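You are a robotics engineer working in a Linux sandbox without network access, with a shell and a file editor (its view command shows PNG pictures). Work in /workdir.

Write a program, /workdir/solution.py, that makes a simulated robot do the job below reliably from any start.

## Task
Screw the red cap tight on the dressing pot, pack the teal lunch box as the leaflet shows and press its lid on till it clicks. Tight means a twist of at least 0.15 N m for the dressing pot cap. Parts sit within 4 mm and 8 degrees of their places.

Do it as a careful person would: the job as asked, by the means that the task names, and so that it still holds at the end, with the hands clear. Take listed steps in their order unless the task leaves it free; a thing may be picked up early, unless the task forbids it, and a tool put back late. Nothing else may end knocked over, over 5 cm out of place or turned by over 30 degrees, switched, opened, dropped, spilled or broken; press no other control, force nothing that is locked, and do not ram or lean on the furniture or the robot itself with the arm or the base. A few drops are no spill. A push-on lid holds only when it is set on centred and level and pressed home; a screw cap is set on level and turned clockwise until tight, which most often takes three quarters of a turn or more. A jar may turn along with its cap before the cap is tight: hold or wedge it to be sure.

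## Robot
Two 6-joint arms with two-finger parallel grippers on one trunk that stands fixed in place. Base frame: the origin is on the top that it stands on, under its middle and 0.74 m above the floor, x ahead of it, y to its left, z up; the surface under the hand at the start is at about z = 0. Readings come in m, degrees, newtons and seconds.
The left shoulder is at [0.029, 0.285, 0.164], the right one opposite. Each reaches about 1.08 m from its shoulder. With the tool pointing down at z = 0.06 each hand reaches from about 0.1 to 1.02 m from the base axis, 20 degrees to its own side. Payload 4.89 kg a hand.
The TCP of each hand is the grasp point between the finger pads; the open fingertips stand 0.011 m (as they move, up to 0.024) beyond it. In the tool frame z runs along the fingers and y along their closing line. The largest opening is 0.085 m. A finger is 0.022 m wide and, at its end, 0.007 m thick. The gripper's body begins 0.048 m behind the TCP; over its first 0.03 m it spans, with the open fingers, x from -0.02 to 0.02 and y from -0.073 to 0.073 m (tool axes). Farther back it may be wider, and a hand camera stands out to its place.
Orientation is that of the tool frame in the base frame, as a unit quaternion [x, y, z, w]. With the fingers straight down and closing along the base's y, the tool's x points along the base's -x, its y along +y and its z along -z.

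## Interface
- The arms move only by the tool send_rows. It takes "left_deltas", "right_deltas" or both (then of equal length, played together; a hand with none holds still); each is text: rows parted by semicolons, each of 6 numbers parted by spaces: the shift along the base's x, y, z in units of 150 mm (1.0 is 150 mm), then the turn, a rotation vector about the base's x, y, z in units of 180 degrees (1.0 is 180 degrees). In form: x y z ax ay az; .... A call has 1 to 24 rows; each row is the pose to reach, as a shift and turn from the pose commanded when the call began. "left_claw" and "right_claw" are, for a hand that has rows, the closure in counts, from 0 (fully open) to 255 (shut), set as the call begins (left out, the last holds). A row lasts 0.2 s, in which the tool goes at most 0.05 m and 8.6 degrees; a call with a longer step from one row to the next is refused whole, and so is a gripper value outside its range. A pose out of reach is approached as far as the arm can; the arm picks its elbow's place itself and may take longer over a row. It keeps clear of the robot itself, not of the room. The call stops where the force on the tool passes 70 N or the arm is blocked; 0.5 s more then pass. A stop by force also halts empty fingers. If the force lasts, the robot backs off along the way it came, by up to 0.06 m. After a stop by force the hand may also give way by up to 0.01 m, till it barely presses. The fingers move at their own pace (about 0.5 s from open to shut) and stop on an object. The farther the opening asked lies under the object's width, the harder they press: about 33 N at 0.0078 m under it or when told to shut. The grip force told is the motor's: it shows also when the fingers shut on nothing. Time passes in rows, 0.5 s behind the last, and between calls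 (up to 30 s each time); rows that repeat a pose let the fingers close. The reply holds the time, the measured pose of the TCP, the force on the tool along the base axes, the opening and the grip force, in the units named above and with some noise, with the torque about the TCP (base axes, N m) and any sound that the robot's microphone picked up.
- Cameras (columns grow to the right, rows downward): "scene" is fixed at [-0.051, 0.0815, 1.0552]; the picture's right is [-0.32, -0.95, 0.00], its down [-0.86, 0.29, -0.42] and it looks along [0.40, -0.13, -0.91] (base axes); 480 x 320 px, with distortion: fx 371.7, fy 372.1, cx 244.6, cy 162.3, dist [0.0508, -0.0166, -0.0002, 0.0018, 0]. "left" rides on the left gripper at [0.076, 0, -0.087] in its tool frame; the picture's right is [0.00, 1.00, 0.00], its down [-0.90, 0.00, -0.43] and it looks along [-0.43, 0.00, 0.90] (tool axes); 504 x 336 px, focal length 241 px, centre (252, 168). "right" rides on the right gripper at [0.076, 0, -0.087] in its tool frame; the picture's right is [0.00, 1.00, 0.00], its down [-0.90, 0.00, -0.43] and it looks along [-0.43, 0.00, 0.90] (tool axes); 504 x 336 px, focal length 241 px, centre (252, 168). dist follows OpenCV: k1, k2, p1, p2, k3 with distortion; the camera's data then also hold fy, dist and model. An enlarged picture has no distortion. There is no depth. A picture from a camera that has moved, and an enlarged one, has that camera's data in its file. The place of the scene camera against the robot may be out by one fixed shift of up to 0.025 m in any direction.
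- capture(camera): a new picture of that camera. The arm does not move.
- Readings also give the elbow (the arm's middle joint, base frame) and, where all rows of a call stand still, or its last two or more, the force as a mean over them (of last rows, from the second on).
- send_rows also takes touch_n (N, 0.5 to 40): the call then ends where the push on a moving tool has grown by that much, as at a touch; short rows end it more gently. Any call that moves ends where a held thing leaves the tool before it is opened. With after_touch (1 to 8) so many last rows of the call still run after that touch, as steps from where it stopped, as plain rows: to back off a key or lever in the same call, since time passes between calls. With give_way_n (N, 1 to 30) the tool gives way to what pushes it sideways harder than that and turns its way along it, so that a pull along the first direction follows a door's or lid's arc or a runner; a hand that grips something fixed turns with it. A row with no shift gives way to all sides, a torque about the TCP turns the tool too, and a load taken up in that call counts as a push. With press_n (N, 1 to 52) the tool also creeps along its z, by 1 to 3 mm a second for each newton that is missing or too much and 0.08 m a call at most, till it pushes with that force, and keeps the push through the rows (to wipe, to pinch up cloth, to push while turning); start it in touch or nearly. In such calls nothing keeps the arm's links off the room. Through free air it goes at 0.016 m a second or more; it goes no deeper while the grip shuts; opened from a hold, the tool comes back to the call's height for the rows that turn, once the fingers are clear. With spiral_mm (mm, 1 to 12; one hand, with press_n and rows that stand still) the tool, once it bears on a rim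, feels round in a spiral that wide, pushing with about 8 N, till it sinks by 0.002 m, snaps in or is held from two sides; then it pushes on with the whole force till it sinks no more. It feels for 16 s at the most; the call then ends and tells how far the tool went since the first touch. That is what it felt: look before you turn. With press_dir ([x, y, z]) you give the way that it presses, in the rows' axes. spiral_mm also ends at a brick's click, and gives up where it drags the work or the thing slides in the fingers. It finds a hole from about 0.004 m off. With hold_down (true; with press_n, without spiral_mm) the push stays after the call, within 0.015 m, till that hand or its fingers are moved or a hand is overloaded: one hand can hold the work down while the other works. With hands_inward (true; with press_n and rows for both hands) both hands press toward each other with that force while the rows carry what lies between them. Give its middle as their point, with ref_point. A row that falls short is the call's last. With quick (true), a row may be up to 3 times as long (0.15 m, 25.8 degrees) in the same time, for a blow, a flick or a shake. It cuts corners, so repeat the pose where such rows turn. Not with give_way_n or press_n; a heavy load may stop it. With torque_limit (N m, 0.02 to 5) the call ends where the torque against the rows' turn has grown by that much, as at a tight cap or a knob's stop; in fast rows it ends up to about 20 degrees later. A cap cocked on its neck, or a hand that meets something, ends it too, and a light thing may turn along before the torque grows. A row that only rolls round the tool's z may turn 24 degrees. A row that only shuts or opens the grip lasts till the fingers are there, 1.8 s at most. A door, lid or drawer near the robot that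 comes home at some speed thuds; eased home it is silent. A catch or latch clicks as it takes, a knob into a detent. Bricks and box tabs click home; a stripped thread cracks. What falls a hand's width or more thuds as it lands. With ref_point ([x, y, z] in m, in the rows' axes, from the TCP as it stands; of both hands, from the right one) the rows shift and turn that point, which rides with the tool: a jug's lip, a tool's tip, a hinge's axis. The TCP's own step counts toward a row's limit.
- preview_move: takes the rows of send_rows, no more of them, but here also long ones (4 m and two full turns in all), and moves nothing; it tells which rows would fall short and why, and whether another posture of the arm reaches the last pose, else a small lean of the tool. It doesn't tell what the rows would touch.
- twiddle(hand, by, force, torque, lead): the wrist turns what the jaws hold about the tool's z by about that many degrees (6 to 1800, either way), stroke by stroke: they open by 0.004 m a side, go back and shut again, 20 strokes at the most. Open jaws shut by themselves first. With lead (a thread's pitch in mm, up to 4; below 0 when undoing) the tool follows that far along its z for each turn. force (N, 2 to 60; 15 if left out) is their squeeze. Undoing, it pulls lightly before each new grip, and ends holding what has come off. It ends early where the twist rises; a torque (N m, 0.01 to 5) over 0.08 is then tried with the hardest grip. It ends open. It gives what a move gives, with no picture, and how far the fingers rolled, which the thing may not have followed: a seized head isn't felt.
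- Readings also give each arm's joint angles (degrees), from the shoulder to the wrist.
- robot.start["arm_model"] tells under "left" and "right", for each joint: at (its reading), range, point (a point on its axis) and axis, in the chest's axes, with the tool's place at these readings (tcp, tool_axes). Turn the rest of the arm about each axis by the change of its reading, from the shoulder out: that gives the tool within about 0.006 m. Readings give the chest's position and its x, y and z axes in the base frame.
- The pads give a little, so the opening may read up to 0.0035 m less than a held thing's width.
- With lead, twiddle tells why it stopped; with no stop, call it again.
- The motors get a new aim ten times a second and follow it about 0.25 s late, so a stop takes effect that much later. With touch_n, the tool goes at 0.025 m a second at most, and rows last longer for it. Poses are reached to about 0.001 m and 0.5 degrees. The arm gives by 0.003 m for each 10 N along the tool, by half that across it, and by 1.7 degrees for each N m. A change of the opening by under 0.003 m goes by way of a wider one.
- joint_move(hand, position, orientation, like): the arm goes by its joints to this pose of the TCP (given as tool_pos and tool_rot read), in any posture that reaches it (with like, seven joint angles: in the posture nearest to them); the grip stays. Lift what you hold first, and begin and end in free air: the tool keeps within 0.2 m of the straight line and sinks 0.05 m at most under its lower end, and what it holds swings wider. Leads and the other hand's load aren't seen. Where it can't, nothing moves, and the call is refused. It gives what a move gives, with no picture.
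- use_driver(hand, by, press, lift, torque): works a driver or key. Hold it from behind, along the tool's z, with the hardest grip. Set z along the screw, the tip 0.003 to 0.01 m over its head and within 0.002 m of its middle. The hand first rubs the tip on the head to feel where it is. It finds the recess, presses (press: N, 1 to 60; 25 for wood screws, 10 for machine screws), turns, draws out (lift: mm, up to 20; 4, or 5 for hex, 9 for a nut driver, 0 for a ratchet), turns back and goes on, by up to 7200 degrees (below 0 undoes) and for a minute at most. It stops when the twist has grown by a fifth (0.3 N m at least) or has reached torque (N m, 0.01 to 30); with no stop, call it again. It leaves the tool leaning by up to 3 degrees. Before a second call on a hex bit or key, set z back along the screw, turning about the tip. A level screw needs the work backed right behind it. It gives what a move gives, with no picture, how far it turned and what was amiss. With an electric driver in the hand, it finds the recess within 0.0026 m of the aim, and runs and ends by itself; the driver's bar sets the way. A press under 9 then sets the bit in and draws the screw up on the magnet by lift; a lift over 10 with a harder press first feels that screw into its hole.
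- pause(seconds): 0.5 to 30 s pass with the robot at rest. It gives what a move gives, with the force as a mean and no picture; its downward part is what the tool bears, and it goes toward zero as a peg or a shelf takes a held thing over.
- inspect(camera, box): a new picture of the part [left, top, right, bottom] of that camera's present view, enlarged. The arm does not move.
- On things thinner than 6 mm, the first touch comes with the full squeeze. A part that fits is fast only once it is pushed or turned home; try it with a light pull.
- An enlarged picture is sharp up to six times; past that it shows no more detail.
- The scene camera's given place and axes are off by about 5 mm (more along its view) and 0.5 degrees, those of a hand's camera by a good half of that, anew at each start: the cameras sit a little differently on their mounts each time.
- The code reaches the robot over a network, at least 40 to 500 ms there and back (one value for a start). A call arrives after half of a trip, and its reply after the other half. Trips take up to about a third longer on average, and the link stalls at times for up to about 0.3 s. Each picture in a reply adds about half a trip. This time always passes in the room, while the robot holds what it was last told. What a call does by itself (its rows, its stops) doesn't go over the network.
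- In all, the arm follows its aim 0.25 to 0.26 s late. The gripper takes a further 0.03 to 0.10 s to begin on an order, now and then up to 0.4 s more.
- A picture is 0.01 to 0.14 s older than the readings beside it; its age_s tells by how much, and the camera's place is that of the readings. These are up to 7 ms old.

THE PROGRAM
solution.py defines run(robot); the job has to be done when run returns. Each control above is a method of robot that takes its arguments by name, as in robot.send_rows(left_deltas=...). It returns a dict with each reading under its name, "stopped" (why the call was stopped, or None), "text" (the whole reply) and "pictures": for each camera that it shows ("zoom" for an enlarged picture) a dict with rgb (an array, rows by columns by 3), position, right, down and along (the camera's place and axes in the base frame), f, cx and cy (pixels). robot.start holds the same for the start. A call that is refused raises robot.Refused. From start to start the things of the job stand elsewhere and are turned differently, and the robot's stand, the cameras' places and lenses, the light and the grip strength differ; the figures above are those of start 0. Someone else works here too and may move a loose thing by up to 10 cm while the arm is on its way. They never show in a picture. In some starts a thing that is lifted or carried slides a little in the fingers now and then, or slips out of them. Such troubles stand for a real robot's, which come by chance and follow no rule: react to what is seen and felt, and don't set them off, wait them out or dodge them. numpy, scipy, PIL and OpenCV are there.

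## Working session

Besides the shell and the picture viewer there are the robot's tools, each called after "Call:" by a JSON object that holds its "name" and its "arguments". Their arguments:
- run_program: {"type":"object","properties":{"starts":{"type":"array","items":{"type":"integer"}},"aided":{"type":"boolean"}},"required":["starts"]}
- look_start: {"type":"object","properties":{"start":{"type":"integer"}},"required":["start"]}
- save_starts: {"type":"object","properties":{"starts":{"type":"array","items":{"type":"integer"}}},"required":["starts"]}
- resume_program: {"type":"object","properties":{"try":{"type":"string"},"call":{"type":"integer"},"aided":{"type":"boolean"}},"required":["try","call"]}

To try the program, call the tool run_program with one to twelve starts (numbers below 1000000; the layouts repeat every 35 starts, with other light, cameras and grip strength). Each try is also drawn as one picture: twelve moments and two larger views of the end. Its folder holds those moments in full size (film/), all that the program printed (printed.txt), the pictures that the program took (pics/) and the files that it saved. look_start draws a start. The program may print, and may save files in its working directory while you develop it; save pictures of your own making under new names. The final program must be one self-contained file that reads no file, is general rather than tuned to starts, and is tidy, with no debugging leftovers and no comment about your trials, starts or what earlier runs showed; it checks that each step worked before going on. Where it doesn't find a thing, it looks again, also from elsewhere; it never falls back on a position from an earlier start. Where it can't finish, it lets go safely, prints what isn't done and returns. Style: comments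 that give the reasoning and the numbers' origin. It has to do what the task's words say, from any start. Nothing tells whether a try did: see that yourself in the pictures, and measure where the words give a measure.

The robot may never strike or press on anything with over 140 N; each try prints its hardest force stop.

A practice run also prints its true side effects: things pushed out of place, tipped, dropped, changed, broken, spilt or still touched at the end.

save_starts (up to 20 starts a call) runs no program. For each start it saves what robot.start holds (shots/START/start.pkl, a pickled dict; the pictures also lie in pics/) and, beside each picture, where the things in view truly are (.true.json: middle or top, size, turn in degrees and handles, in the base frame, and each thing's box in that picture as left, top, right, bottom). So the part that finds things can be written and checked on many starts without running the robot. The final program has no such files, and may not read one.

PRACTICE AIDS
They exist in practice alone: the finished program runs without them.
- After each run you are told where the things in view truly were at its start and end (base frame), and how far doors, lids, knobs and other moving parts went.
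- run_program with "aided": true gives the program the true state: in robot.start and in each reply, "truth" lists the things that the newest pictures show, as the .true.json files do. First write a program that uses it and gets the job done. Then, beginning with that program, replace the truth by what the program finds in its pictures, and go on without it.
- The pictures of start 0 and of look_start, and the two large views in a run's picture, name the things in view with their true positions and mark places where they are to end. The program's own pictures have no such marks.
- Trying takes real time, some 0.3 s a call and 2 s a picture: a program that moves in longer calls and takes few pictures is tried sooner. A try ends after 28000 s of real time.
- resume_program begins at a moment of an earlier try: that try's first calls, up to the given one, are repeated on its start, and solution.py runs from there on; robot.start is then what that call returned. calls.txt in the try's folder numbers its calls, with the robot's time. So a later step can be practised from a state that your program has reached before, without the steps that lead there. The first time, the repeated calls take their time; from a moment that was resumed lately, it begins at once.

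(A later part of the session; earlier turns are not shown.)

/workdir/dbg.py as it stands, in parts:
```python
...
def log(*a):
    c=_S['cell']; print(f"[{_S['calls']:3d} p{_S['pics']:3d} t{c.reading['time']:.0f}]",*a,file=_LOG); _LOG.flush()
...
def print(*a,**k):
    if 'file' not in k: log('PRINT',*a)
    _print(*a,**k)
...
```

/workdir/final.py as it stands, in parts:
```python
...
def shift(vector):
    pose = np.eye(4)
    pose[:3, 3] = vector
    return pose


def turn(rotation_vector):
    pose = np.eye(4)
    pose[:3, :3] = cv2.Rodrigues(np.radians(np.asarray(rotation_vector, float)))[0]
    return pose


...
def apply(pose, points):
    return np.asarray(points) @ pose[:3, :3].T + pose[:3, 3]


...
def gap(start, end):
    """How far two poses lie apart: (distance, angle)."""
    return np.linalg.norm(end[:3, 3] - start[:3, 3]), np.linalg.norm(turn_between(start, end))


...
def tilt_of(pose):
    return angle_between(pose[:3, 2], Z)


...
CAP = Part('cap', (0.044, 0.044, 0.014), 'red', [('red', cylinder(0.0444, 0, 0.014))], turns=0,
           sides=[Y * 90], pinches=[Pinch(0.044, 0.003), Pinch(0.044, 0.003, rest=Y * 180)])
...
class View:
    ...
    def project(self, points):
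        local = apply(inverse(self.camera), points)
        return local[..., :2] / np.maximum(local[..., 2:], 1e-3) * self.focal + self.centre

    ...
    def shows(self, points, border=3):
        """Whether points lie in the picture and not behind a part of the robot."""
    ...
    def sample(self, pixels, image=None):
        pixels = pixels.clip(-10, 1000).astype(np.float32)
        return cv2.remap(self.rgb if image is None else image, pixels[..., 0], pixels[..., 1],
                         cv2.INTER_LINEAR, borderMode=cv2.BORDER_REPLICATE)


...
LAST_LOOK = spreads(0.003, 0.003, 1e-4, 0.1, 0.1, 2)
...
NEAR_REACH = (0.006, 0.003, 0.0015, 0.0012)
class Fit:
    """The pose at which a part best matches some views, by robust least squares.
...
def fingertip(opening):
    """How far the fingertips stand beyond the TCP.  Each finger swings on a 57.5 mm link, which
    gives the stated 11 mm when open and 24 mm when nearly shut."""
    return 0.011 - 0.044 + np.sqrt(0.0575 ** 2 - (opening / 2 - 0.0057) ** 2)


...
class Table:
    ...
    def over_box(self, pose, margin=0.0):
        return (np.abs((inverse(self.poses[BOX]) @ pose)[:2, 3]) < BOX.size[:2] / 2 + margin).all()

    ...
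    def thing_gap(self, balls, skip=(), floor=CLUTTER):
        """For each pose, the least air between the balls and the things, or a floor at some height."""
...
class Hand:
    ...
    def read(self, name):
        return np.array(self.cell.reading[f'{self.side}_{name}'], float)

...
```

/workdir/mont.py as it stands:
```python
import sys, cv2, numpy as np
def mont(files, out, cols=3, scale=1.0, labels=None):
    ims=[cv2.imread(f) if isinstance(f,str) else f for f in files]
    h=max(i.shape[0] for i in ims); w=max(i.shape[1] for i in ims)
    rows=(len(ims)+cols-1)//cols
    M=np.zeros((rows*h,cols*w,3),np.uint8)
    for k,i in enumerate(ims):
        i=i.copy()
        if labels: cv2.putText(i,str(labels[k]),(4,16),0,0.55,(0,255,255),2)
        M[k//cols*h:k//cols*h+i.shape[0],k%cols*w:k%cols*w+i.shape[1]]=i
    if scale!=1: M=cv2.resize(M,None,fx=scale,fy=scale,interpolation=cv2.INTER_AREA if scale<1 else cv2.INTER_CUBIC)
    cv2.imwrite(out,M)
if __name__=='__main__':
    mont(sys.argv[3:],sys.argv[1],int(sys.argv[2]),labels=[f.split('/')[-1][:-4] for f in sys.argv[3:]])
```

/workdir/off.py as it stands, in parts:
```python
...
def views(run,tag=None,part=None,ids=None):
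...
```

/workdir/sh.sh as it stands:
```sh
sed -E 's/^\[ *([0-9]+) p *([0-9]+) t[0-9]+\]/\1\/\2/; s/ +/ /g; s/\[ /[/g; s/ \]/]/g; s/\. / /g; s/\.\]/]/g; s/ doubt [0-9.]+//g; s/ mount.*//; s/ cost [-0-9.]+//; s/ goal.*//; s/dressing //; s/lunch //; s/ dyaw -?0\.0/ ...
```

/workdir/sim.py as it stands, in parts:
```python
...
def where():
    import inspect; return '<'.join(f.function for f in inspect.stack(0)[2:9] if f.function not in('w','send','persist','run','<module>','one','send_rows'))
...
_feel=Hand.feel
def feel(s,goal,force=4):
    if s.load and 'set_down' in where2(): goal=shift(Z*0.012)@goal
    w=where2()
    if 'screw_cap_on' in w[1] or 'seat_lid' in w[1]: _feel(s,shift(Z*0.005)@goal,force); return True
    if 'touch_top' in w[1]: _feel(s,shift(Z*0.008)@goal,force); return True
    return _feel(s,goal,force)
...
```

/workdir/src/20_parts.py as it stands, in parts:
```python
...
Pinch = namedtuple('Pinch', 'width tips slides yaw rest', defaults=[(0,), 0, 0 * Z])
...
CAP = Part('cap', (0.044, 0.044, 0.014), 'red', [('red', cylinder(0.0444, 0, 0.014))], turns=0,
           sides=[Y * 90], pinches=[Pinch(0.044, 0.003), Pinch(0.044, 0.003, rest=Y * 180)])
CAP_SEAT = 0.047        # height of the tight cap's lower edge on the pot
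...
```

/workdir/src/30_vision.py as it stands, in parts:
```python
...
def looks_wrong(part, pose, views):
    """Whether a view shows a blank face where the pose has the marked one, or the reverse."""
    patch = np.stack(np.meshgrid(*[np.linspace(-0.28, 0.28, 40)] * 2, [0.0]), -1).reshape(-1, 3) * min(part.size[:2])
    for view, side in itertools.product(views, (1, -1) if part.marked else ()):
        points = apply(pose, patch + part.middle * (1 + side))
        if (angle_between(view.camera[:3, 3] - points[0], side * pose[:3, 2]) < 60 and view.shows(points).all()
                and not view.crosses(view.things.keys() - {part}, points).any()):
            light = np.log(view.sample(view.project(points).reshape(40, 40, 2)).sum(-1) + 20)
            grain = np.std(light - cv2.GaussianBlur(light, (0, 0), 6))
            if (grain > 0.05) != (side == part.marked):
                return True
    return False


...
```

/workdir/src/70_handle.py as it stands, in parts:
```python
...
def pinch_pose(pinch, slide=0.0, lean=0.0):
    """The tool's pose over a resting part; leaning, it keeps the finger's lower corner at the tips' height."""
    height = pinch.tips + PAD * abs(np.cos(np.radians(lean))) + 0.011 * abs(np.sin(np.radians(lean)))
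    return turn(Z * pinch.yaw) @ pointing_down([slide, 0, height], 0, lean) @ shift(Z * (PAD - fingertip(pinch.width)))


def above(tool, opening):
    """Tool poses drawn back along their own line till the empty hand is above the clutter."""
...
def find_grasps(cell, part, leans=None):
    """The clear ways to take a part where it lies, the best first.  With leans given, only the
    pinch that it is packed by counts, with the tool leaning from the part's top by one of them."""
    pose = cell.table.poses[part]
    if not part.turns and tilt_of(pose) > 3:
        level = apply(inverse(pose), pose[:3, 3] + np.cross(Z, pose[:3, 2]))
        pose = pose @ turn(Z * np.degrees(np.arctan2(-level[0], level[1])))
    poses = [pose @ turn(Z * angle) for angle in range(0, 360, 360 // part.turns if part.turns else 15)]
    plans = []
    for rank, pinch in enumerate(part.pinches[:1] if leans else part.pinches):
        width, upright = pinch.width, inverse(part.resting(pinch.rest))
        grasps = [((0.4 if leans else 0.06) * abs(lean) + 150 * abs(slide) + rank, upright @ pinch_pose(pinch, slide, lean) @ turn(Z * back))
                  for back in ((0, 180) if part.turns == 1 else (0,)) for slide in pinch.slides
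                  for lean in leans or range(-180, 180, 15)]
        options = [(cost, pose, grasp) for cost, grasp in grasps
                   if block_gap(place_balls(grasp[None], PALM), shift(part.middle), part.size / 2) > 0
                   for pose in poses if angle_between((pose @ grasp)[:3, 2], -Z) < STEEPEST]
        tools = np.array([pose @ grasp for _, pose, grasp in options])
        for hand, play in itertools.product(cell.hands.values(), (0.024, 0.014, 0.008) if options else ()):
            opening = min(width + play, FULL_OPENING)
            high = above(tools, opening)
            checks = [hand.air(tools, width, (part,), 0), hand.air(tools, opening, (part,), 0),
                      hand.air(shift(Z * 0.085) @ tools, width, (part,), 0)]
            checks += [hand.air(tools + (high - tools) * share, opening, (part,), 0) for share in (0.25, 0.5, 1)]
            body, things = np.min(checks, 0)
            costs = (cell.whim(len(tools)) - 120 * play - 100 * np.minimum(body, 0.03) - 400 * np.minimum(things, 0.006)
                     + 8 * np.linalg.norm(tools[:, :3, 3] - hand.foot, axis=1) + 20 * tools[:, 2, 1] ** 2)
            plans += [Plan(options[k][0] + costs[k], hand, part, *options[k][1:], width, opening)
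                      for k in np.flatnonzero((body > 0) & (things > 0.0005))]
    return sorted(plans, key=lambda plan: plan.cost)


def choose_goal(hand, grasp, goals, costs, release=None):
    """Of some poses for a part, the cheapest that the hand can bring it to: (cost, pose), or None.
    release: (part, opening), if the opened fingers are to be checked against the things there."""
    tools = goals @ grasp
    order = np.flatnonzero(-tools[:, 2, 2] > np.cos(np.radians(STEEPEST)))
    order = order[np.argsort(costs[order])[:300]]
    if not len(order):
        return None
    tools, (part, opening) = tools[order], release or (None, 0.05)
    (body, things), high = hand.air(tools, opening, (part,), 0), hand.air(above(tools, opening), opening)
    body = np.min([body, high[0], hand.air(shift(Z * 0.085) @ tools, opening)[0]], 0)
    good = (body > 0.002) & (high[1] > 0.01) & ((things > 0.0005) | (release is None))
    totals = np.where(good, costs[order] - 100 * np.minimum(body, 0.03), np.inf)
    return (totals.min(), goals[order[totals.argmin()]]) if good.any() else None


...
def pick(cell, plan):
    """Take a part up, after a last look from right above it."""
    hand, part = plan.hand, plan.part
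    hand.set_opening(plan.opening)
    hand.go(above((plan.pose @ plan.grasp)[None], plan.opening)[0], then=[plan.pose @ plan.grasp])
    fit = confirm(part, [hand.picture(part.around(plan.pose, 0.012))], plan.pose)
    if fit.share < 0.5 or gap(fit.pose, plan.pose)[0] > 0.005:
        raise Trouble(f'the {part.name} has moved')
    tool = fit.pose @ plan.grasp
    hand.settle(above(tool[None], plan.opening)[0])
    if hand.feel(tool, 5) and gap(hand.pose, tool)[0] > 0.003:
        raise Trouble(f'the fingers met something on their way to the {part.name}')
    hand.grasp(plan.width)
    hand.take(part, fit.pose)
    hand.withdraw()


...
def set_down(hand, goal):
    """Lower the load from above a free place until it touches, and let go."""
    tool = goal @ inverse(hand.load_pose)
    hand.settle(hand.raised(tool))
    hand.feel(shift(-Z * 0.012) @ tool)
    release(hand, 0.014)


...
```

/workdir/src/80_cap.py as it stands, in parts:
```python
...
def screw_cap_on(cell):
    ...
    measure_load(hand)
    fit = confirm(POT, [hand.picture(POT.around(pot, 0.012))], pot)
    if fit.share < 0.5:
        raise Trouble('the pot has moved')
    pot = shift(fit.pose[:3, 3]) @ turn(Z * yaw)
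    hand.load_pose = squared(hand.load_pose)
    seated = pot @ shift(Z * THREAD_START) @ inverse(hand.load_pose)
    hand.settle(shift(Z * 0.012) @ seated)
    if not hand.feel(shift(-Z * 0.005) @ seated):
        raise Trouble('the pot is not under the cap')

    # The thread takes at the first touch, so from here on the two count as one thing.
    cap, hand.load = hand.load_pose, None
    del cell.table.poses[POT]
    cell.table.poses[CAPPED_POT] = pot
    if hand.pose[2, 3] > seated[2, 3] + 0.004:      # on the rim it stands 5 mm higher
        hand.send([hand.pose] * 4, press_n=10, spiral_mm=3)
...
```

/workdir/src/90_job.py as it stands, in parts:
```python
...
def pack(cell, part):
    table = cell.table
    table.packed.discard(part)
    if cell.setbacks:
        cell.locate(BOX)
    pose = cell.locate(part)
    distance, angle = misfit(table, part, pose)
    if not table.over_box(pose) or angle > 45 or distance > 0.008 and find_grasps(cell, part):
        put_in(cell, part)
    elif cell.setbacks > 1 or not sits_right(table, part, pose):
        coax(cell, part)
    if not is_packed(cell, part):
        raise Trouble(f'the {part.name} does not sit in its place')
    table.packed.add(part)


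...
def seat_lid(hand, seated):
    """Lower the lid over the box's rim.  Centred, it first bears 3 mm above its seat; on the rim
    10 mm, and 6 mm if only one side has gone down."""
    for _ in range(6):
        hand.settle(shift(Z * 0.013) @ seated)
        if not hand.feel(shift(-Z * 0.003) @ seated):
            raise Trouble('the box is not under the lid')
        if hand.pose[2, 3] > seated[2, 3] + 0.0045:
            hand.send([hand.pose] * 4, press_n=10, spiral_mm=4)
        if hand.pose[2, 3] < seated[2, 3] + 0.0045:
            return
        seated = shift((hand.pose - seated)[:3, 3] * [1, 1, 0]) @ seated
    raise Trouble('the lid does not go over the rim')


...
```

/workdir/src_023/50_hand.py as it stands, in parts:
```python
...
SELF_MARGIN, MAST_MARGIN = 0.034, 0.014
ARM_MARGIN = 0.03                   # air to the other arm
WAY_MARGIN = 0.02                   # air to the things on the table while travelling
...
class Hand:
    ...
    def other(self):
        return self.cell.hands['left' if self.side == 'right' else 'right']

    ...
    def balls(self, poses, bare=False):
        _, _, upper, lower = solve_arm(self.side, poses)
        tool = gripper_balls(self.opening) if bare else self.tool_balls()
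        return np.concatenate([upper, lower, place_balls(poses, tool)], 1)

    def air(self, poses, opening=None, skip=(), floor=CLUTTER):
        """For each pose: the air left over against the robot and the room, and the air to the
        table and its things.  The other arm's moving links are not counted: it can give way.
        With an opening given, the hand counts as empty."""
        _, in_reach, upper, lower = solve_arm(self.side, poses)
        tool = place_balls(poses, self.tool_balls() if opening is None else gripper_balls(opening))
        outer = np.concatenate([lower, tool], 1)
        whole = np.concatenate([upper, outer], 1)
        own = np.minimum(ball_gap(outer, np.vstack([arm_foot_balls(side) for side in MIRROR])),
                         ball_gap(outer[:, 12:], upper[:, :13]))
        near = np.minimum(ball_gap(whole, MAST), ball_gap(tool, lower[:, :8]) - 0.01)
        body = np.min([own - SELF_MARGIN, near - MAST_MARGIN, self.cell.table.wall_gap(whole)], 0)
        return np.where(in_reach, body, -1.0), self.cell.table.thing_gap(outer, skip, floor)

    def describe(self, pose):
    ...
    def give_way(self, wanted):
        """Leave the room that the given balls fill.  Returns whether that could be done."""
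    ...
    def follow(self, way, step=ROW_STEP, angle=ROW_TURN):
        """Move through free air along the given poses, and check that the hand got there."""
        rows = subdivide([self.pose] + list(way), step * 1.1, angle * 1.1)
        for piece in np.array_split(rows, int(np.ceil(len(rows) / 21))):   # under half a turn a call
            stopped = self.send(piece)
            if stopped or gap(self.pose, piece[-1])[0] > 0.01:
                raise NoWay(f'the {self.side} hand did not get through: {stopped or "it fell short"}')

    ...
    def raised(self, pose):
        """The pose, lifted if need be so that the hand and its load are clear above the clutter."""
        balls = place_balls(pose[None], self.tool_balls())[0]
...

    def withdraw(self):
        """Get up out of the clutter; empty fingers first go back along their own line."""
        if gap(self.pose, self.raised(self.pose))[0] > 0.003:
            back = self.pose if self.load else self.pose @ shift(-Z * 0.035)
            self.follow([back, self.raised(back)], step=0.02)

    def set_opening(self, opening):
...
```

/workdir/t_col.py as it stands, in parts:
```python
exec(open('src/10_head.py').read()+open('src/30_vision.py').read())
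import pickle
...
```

View /workdir/v/m.png

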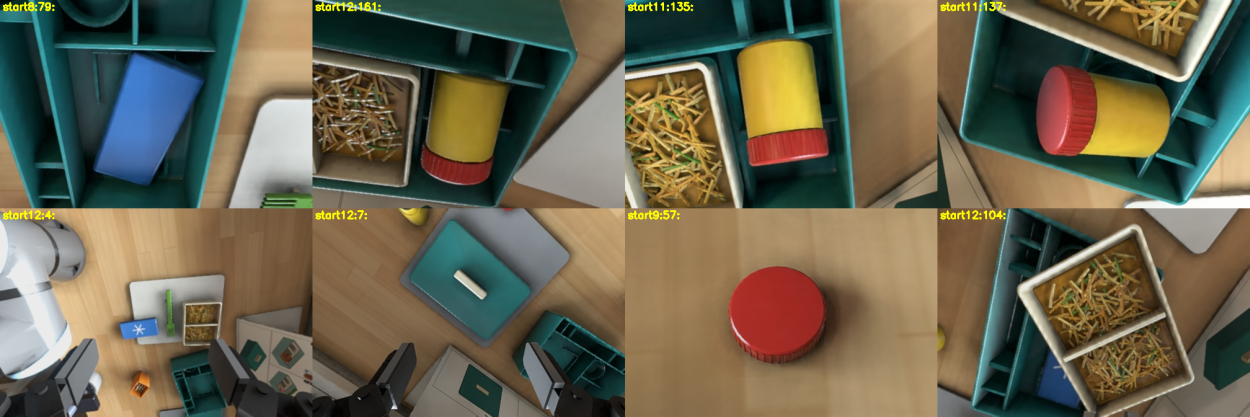

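```bash
cd /workdir && export OMP_NUM_THREADS=1 OPENBLAS_NUM_THREADS=1; for r in 1 5 9 13 14; do echo -n "$r: "; tac runs/024_start$r/log.txt | sed '/in hand lid/q' | tac | grep "feel\|spiral\|snap" | sed -E "s/.*feel True off/F/; s/.*spiral_mm': 4\} (\[[^]]*\]).*/S\1/; s/.*press_n': ([0-9]+).*snap.*/snap\1/; s/ +/ /g" | tr '\n' ' '; echo; done; grep -B4 -A7 "fork does not sit" runs/024_start13/log.txt | grep -v "pick\|ex.*box" | sh sh.sh 130; cat > t_mk.py <<'E'
exec(open('off.py').read())
def grain(v,part,pose,side,k):
    patch=np.stack(np.meshgrid(*[np.linspace(-k,k,40)]*2,[0.0]),-1).reshape(-1,3)*min(part.size[:2]); P=apply(pose,patch+part.middle*(1+side))
    if not v.shows(P).all(): return np.nan
    light=np.log(v.sample(v.project(P).reshape(40,40,2)).sum(-1)+20); return np.std(light-cv2.GaussianBlur(light,(0,0),6))
R={0:[],180:[]}
for r in sorted(glob.glob('runs/018*')+glob.glob('runs/02[034]*')):
    for v in views(r,'examine',CAP):
        t=v.truth.get('dressing pot cap')
        if v.focal<300 or not t or t['tilt'] not in(0,180): continue
        f=Fit(CAP,[v],shift(t['centre'])@shift(-CAP.middle),LAST_LOOK,NEAR_REACH)
        if f.share>0.7: R[t['tilt']].append([grain(v,CAP,f.pose,1,k) for k in(0.28,0.31,0.33)])
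for k,a in R.items(): print(k,len(a),np.nanpercentile(a,[0,10,50,90,97,100],axis=0).T.round(3).tolist())
E
python t_mk.py
```

```text
1: F [ 0.7 -0.1 4.5] [-0. -0.1 0.2] snap25 
5: F [-0.5 0.1 5.1] [ 0. 0.1 -0. ] snap25 
9: F [ 0.2 1.1 13.6] [-0.2 -0.1 -0.1] S[213.2 -81.5 98.7] snap25 
13: F [-0.2 -0.4 11.9] [ 0.2 -0. -0.2] S[349.7 28.8 97. ] snap25 
14: F [ 0.9 0.9 12.8] [ 0.2 -0.2 -0. ] S[376.2 113.4 97.4] snap25 
693/231 release fork [0.1 -0.3 24.7]
700/233 look_into_box fork at [399 27 50] err [0.5 0.5 -0] tilt 0.0/0 sh [0.76 0.83] misfit [1.8 0.3]
703/233 feel True off [1 0.8 11] [-0.1 -0.1 0.2]
703/233 touch_top right lean 0 high 3.0
704/233 ! the fork does not sit in its place.
719/241 ex fork at [399 28 51] err [-0.3 -0.1 1.3] tilt 0.4/0 dyaw 0.1 sh [0.96 0.83]
719/241 coax fork at [399 28 51] err [-0.3 -0.1 1.3] tilt 0.4/0 dyaw 0.1 [0.001 -0.0006 0.0013]
722/241 feel True off [0.3 0.4 6.3] [-0.2 -0 0.2]
722/241 touch_top right lean 0 high -0.4
723/241 r {'press_n': 4} [399.7 29.3 77.8] j6 -53.0 F [0.7, -0.2, 3.5] T [-0.03, -0.05, -0.01] 0.0 []
730/243 look_into_box fork at [400 28 50] err [0.6 -1.1 -0] tilt 0.0/0 dyaw 0.2 sh [0.7 0.81] misfit [2.5 0]
0 114 [[0.005, 0.007, 0.009, 0.014, 0.017, 0.021], [0.005, 0.007, 0.009, 0.015, 0.019, 0.032], [0.006, 0.008, 0.01, 0.016, 0.02, 0.04]]
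180 4 [[0.057, 0.067, 0.103, 0.12, 0.121, 0.122], [0.072, 0.089, 0.134, 0.141, 0.142, 0.142], [0.091, 0.109, 0.155, 0.163, 0.163, 0.163]]
```

```bash
cd /workdir && cat > ed.py <<'E'
def sub(p,*pairs):
    p='/workdir/src/'+p; s=open(p).read()
    for a,b in zip(pairs[::2],pairs[1::2]):
        assert s.count(a)==1,(p,a,s.count(a)); s=s.replace(a,b)
    open(p,'w').write(s)
E
python - <<'E'
from ed import sub
sub('20_parts.py',"sides=[Y * 90], pinches=[Pinch(0.044, 0.003),","marked=-1, sides=[Y * 90], pinches=[Pinch(0.044, 0.003),")
sub('30_vision.py',"np.linspace(-0.28, 0.28, 40)","np.linspace(-0.31, 0.31, 40)",
"            if (grain > 0.05) != (side == part.marked):","            if (grain > 0.05) != (side == part.marked):     # blank faces give under 0.035, marked ones over 0.07")
sub('50_hand.py',"ARM_MARGIN = 0.03  ","ARM_MARGIN = 0.04  ",
'''        return np.where(in_reach, body, -1.0), self.cell.table.thing_gap(outer, skip, floor)
''','''        outer[..., 3] += 0.007 * (outer[..., 3] > 0.04)     # flanges stand out from the gripper's body and the wrist
        return np.where(in_reach, body, -1.0), self.cell.table.thing_gap(outer, skip, floor)
''',
'''            self.follow([back, self.raised(back)], step=0.02)
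''','''            if not self.other.load:
                self.other.give_way(self.balls(self.raised(back)[None]))
            self.follow([back, self.raised(back)], step=0.02)
''')
sub('70_handle.py',
'''        grasps = [((0.4 if leans else 0.06) * abs(lean) + 150 * abs(slide) + rank, upright @ pinch_pose(pinch, slide, lean) @ turn(Z * back))
                  for back in ((0, 180) if part.turns == 1 else (0,)) for slide in pinch.slides
                  for lean in leans or range(-180, 180, 15)]
''','''        grasps = [((0.4 if leans else 0.06) * abs(lean) + 150 * abs(slide) + 1000 * short + rank,
                   upright @ pinch_pose(pinch, slide, lean) @ turn(Z * back) @ shift(-Z * short))
                  for back in ((0, 180) if part.turns == 1 else (0,)) for slide in pinch.slides
                  for lean in leans or range(-180, 180, 15) for short in ((0, 0.005) if daring and pinch.tips > 0.01 else (0,))]
''',
'''    plans = []
    for rank''','''    plans = []
    daring = not leans and cell.setbacks > 1        # then shallow and tight grasps are tried too
    for rank''',
"(0.024, 0.014, 0.008) if options else ()","(0.024, 0.014, 0.005 if daring else 0.008) if options else ()",
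"(body > 0) & (things > 0.0005))]","(body > 0) & (things > (-0.002 if daring else 0.0005)))]",
'''gap(hand.pose, tool)[0] > 0.003:''','''gap(hand.pose, tool)[0] > (0.007 if cell.setbacks > 2 else 0.003):''',
'''    release: (part, opening), if the opened fingers are to be checked against the things there."""''',
'''    release: (part, opening), if the opened fingers are to be checked against the things there."""''',
'''    (body, things), high = hand.air(tools, opening, (part,), 0), hand.air(above(tools, opening), opening)
''','''    # A part that has slid up between the fingers is let go when their tips touch the table.
    sunk = np.maximum(0, goals[order, 2, 3] + 0.002 - apply(tools, Z * fingertip(opening))[:, 2]) if hand.load else 0
    (body, things), high = hand.air(tools, opening, (part,), 0), hand.air(above(tools, opening), opening)
''',
"hand.feel(shift(-Z * 0.012) @ tool)","hand.feel(shift(-Z * 0.02) @ tool)")
s=open('src/70_handle.py').read()
a=s.index("    # A part that has slid up"); b=s.index("    (body, things), high")
s=s[:a]+'''    if hand.load:       # it may have slid up between the fingers; it is then let go when their tips touch
        tools = shift(Z * 0.012) @ tools
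'''+s[b:]
open('src/70_handle.py','w').write(s)
sub('80_cap.py',"hand.feel(shift(-Z * 0.005) @ seated):","hand.feel(shift(-Z * 0.012) @ seated):        # that far, as the cap may slide in the fingers")
sub('90_job.py',"hand.feel(shift(-Z * 0.003) @ seated)","hand.feel(shift(-Z * 0.01) @ seated)",
"if not table.over_box(pose) or angle > 45 or distance","if not table.over_box(pose) or angle > 45 or tilt_of(pose) > 20 or distance")
s=open('sim.py').read().replace("goal=shift(Z*0.012)@goal","goal=shift(Z*0.02)@goal").replace("_feel(s,shift(Z*0.005)@goal,force); return True","_feel(s,shift(Z*0.012)@goal,force); return True"); open('sim.py','w').write(s)
E
sh mk.sh; export OMP_NUM_THREADS=1 OPENBLAS_NUM_THREADS=1; timeout 200 python sim.py 3 4 v 2>&1 | tail -3;  nohup python sim.py 4 84 > v/sim2.txt 2>&1 &
```

```text
1984 final.py
3 ok 325s cpu 17 []
1 of 1 [(('capp', 0, 55), 1), (('chic', 0, 67), 1), (('fork', 0, 68), 1), (('ice ', 0, 26), 1), (('sala', 0, 45), 1)]
```

```bash
cd /workdir; cat v/sim2.txt | tail -100; ps aux | grep -E "python" | head; wc -l src/*.py
```

```text
agent     6727  0.0  0.0   4320  2676 ?        S    02:31   0:00 grep -E python
    92 src/10_head.py
   164 src/20_parts.py
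   352 src/30_vision.py
    70 src/35_spot.py
   121 src/40_body.py
    80 src/45_table.py
   317 src/50_hand.py
   160 src/60_search.py
   188 src/70_handle.py
   192 src/80_cap.py
   248 src/90_job.py
  1984 total
```

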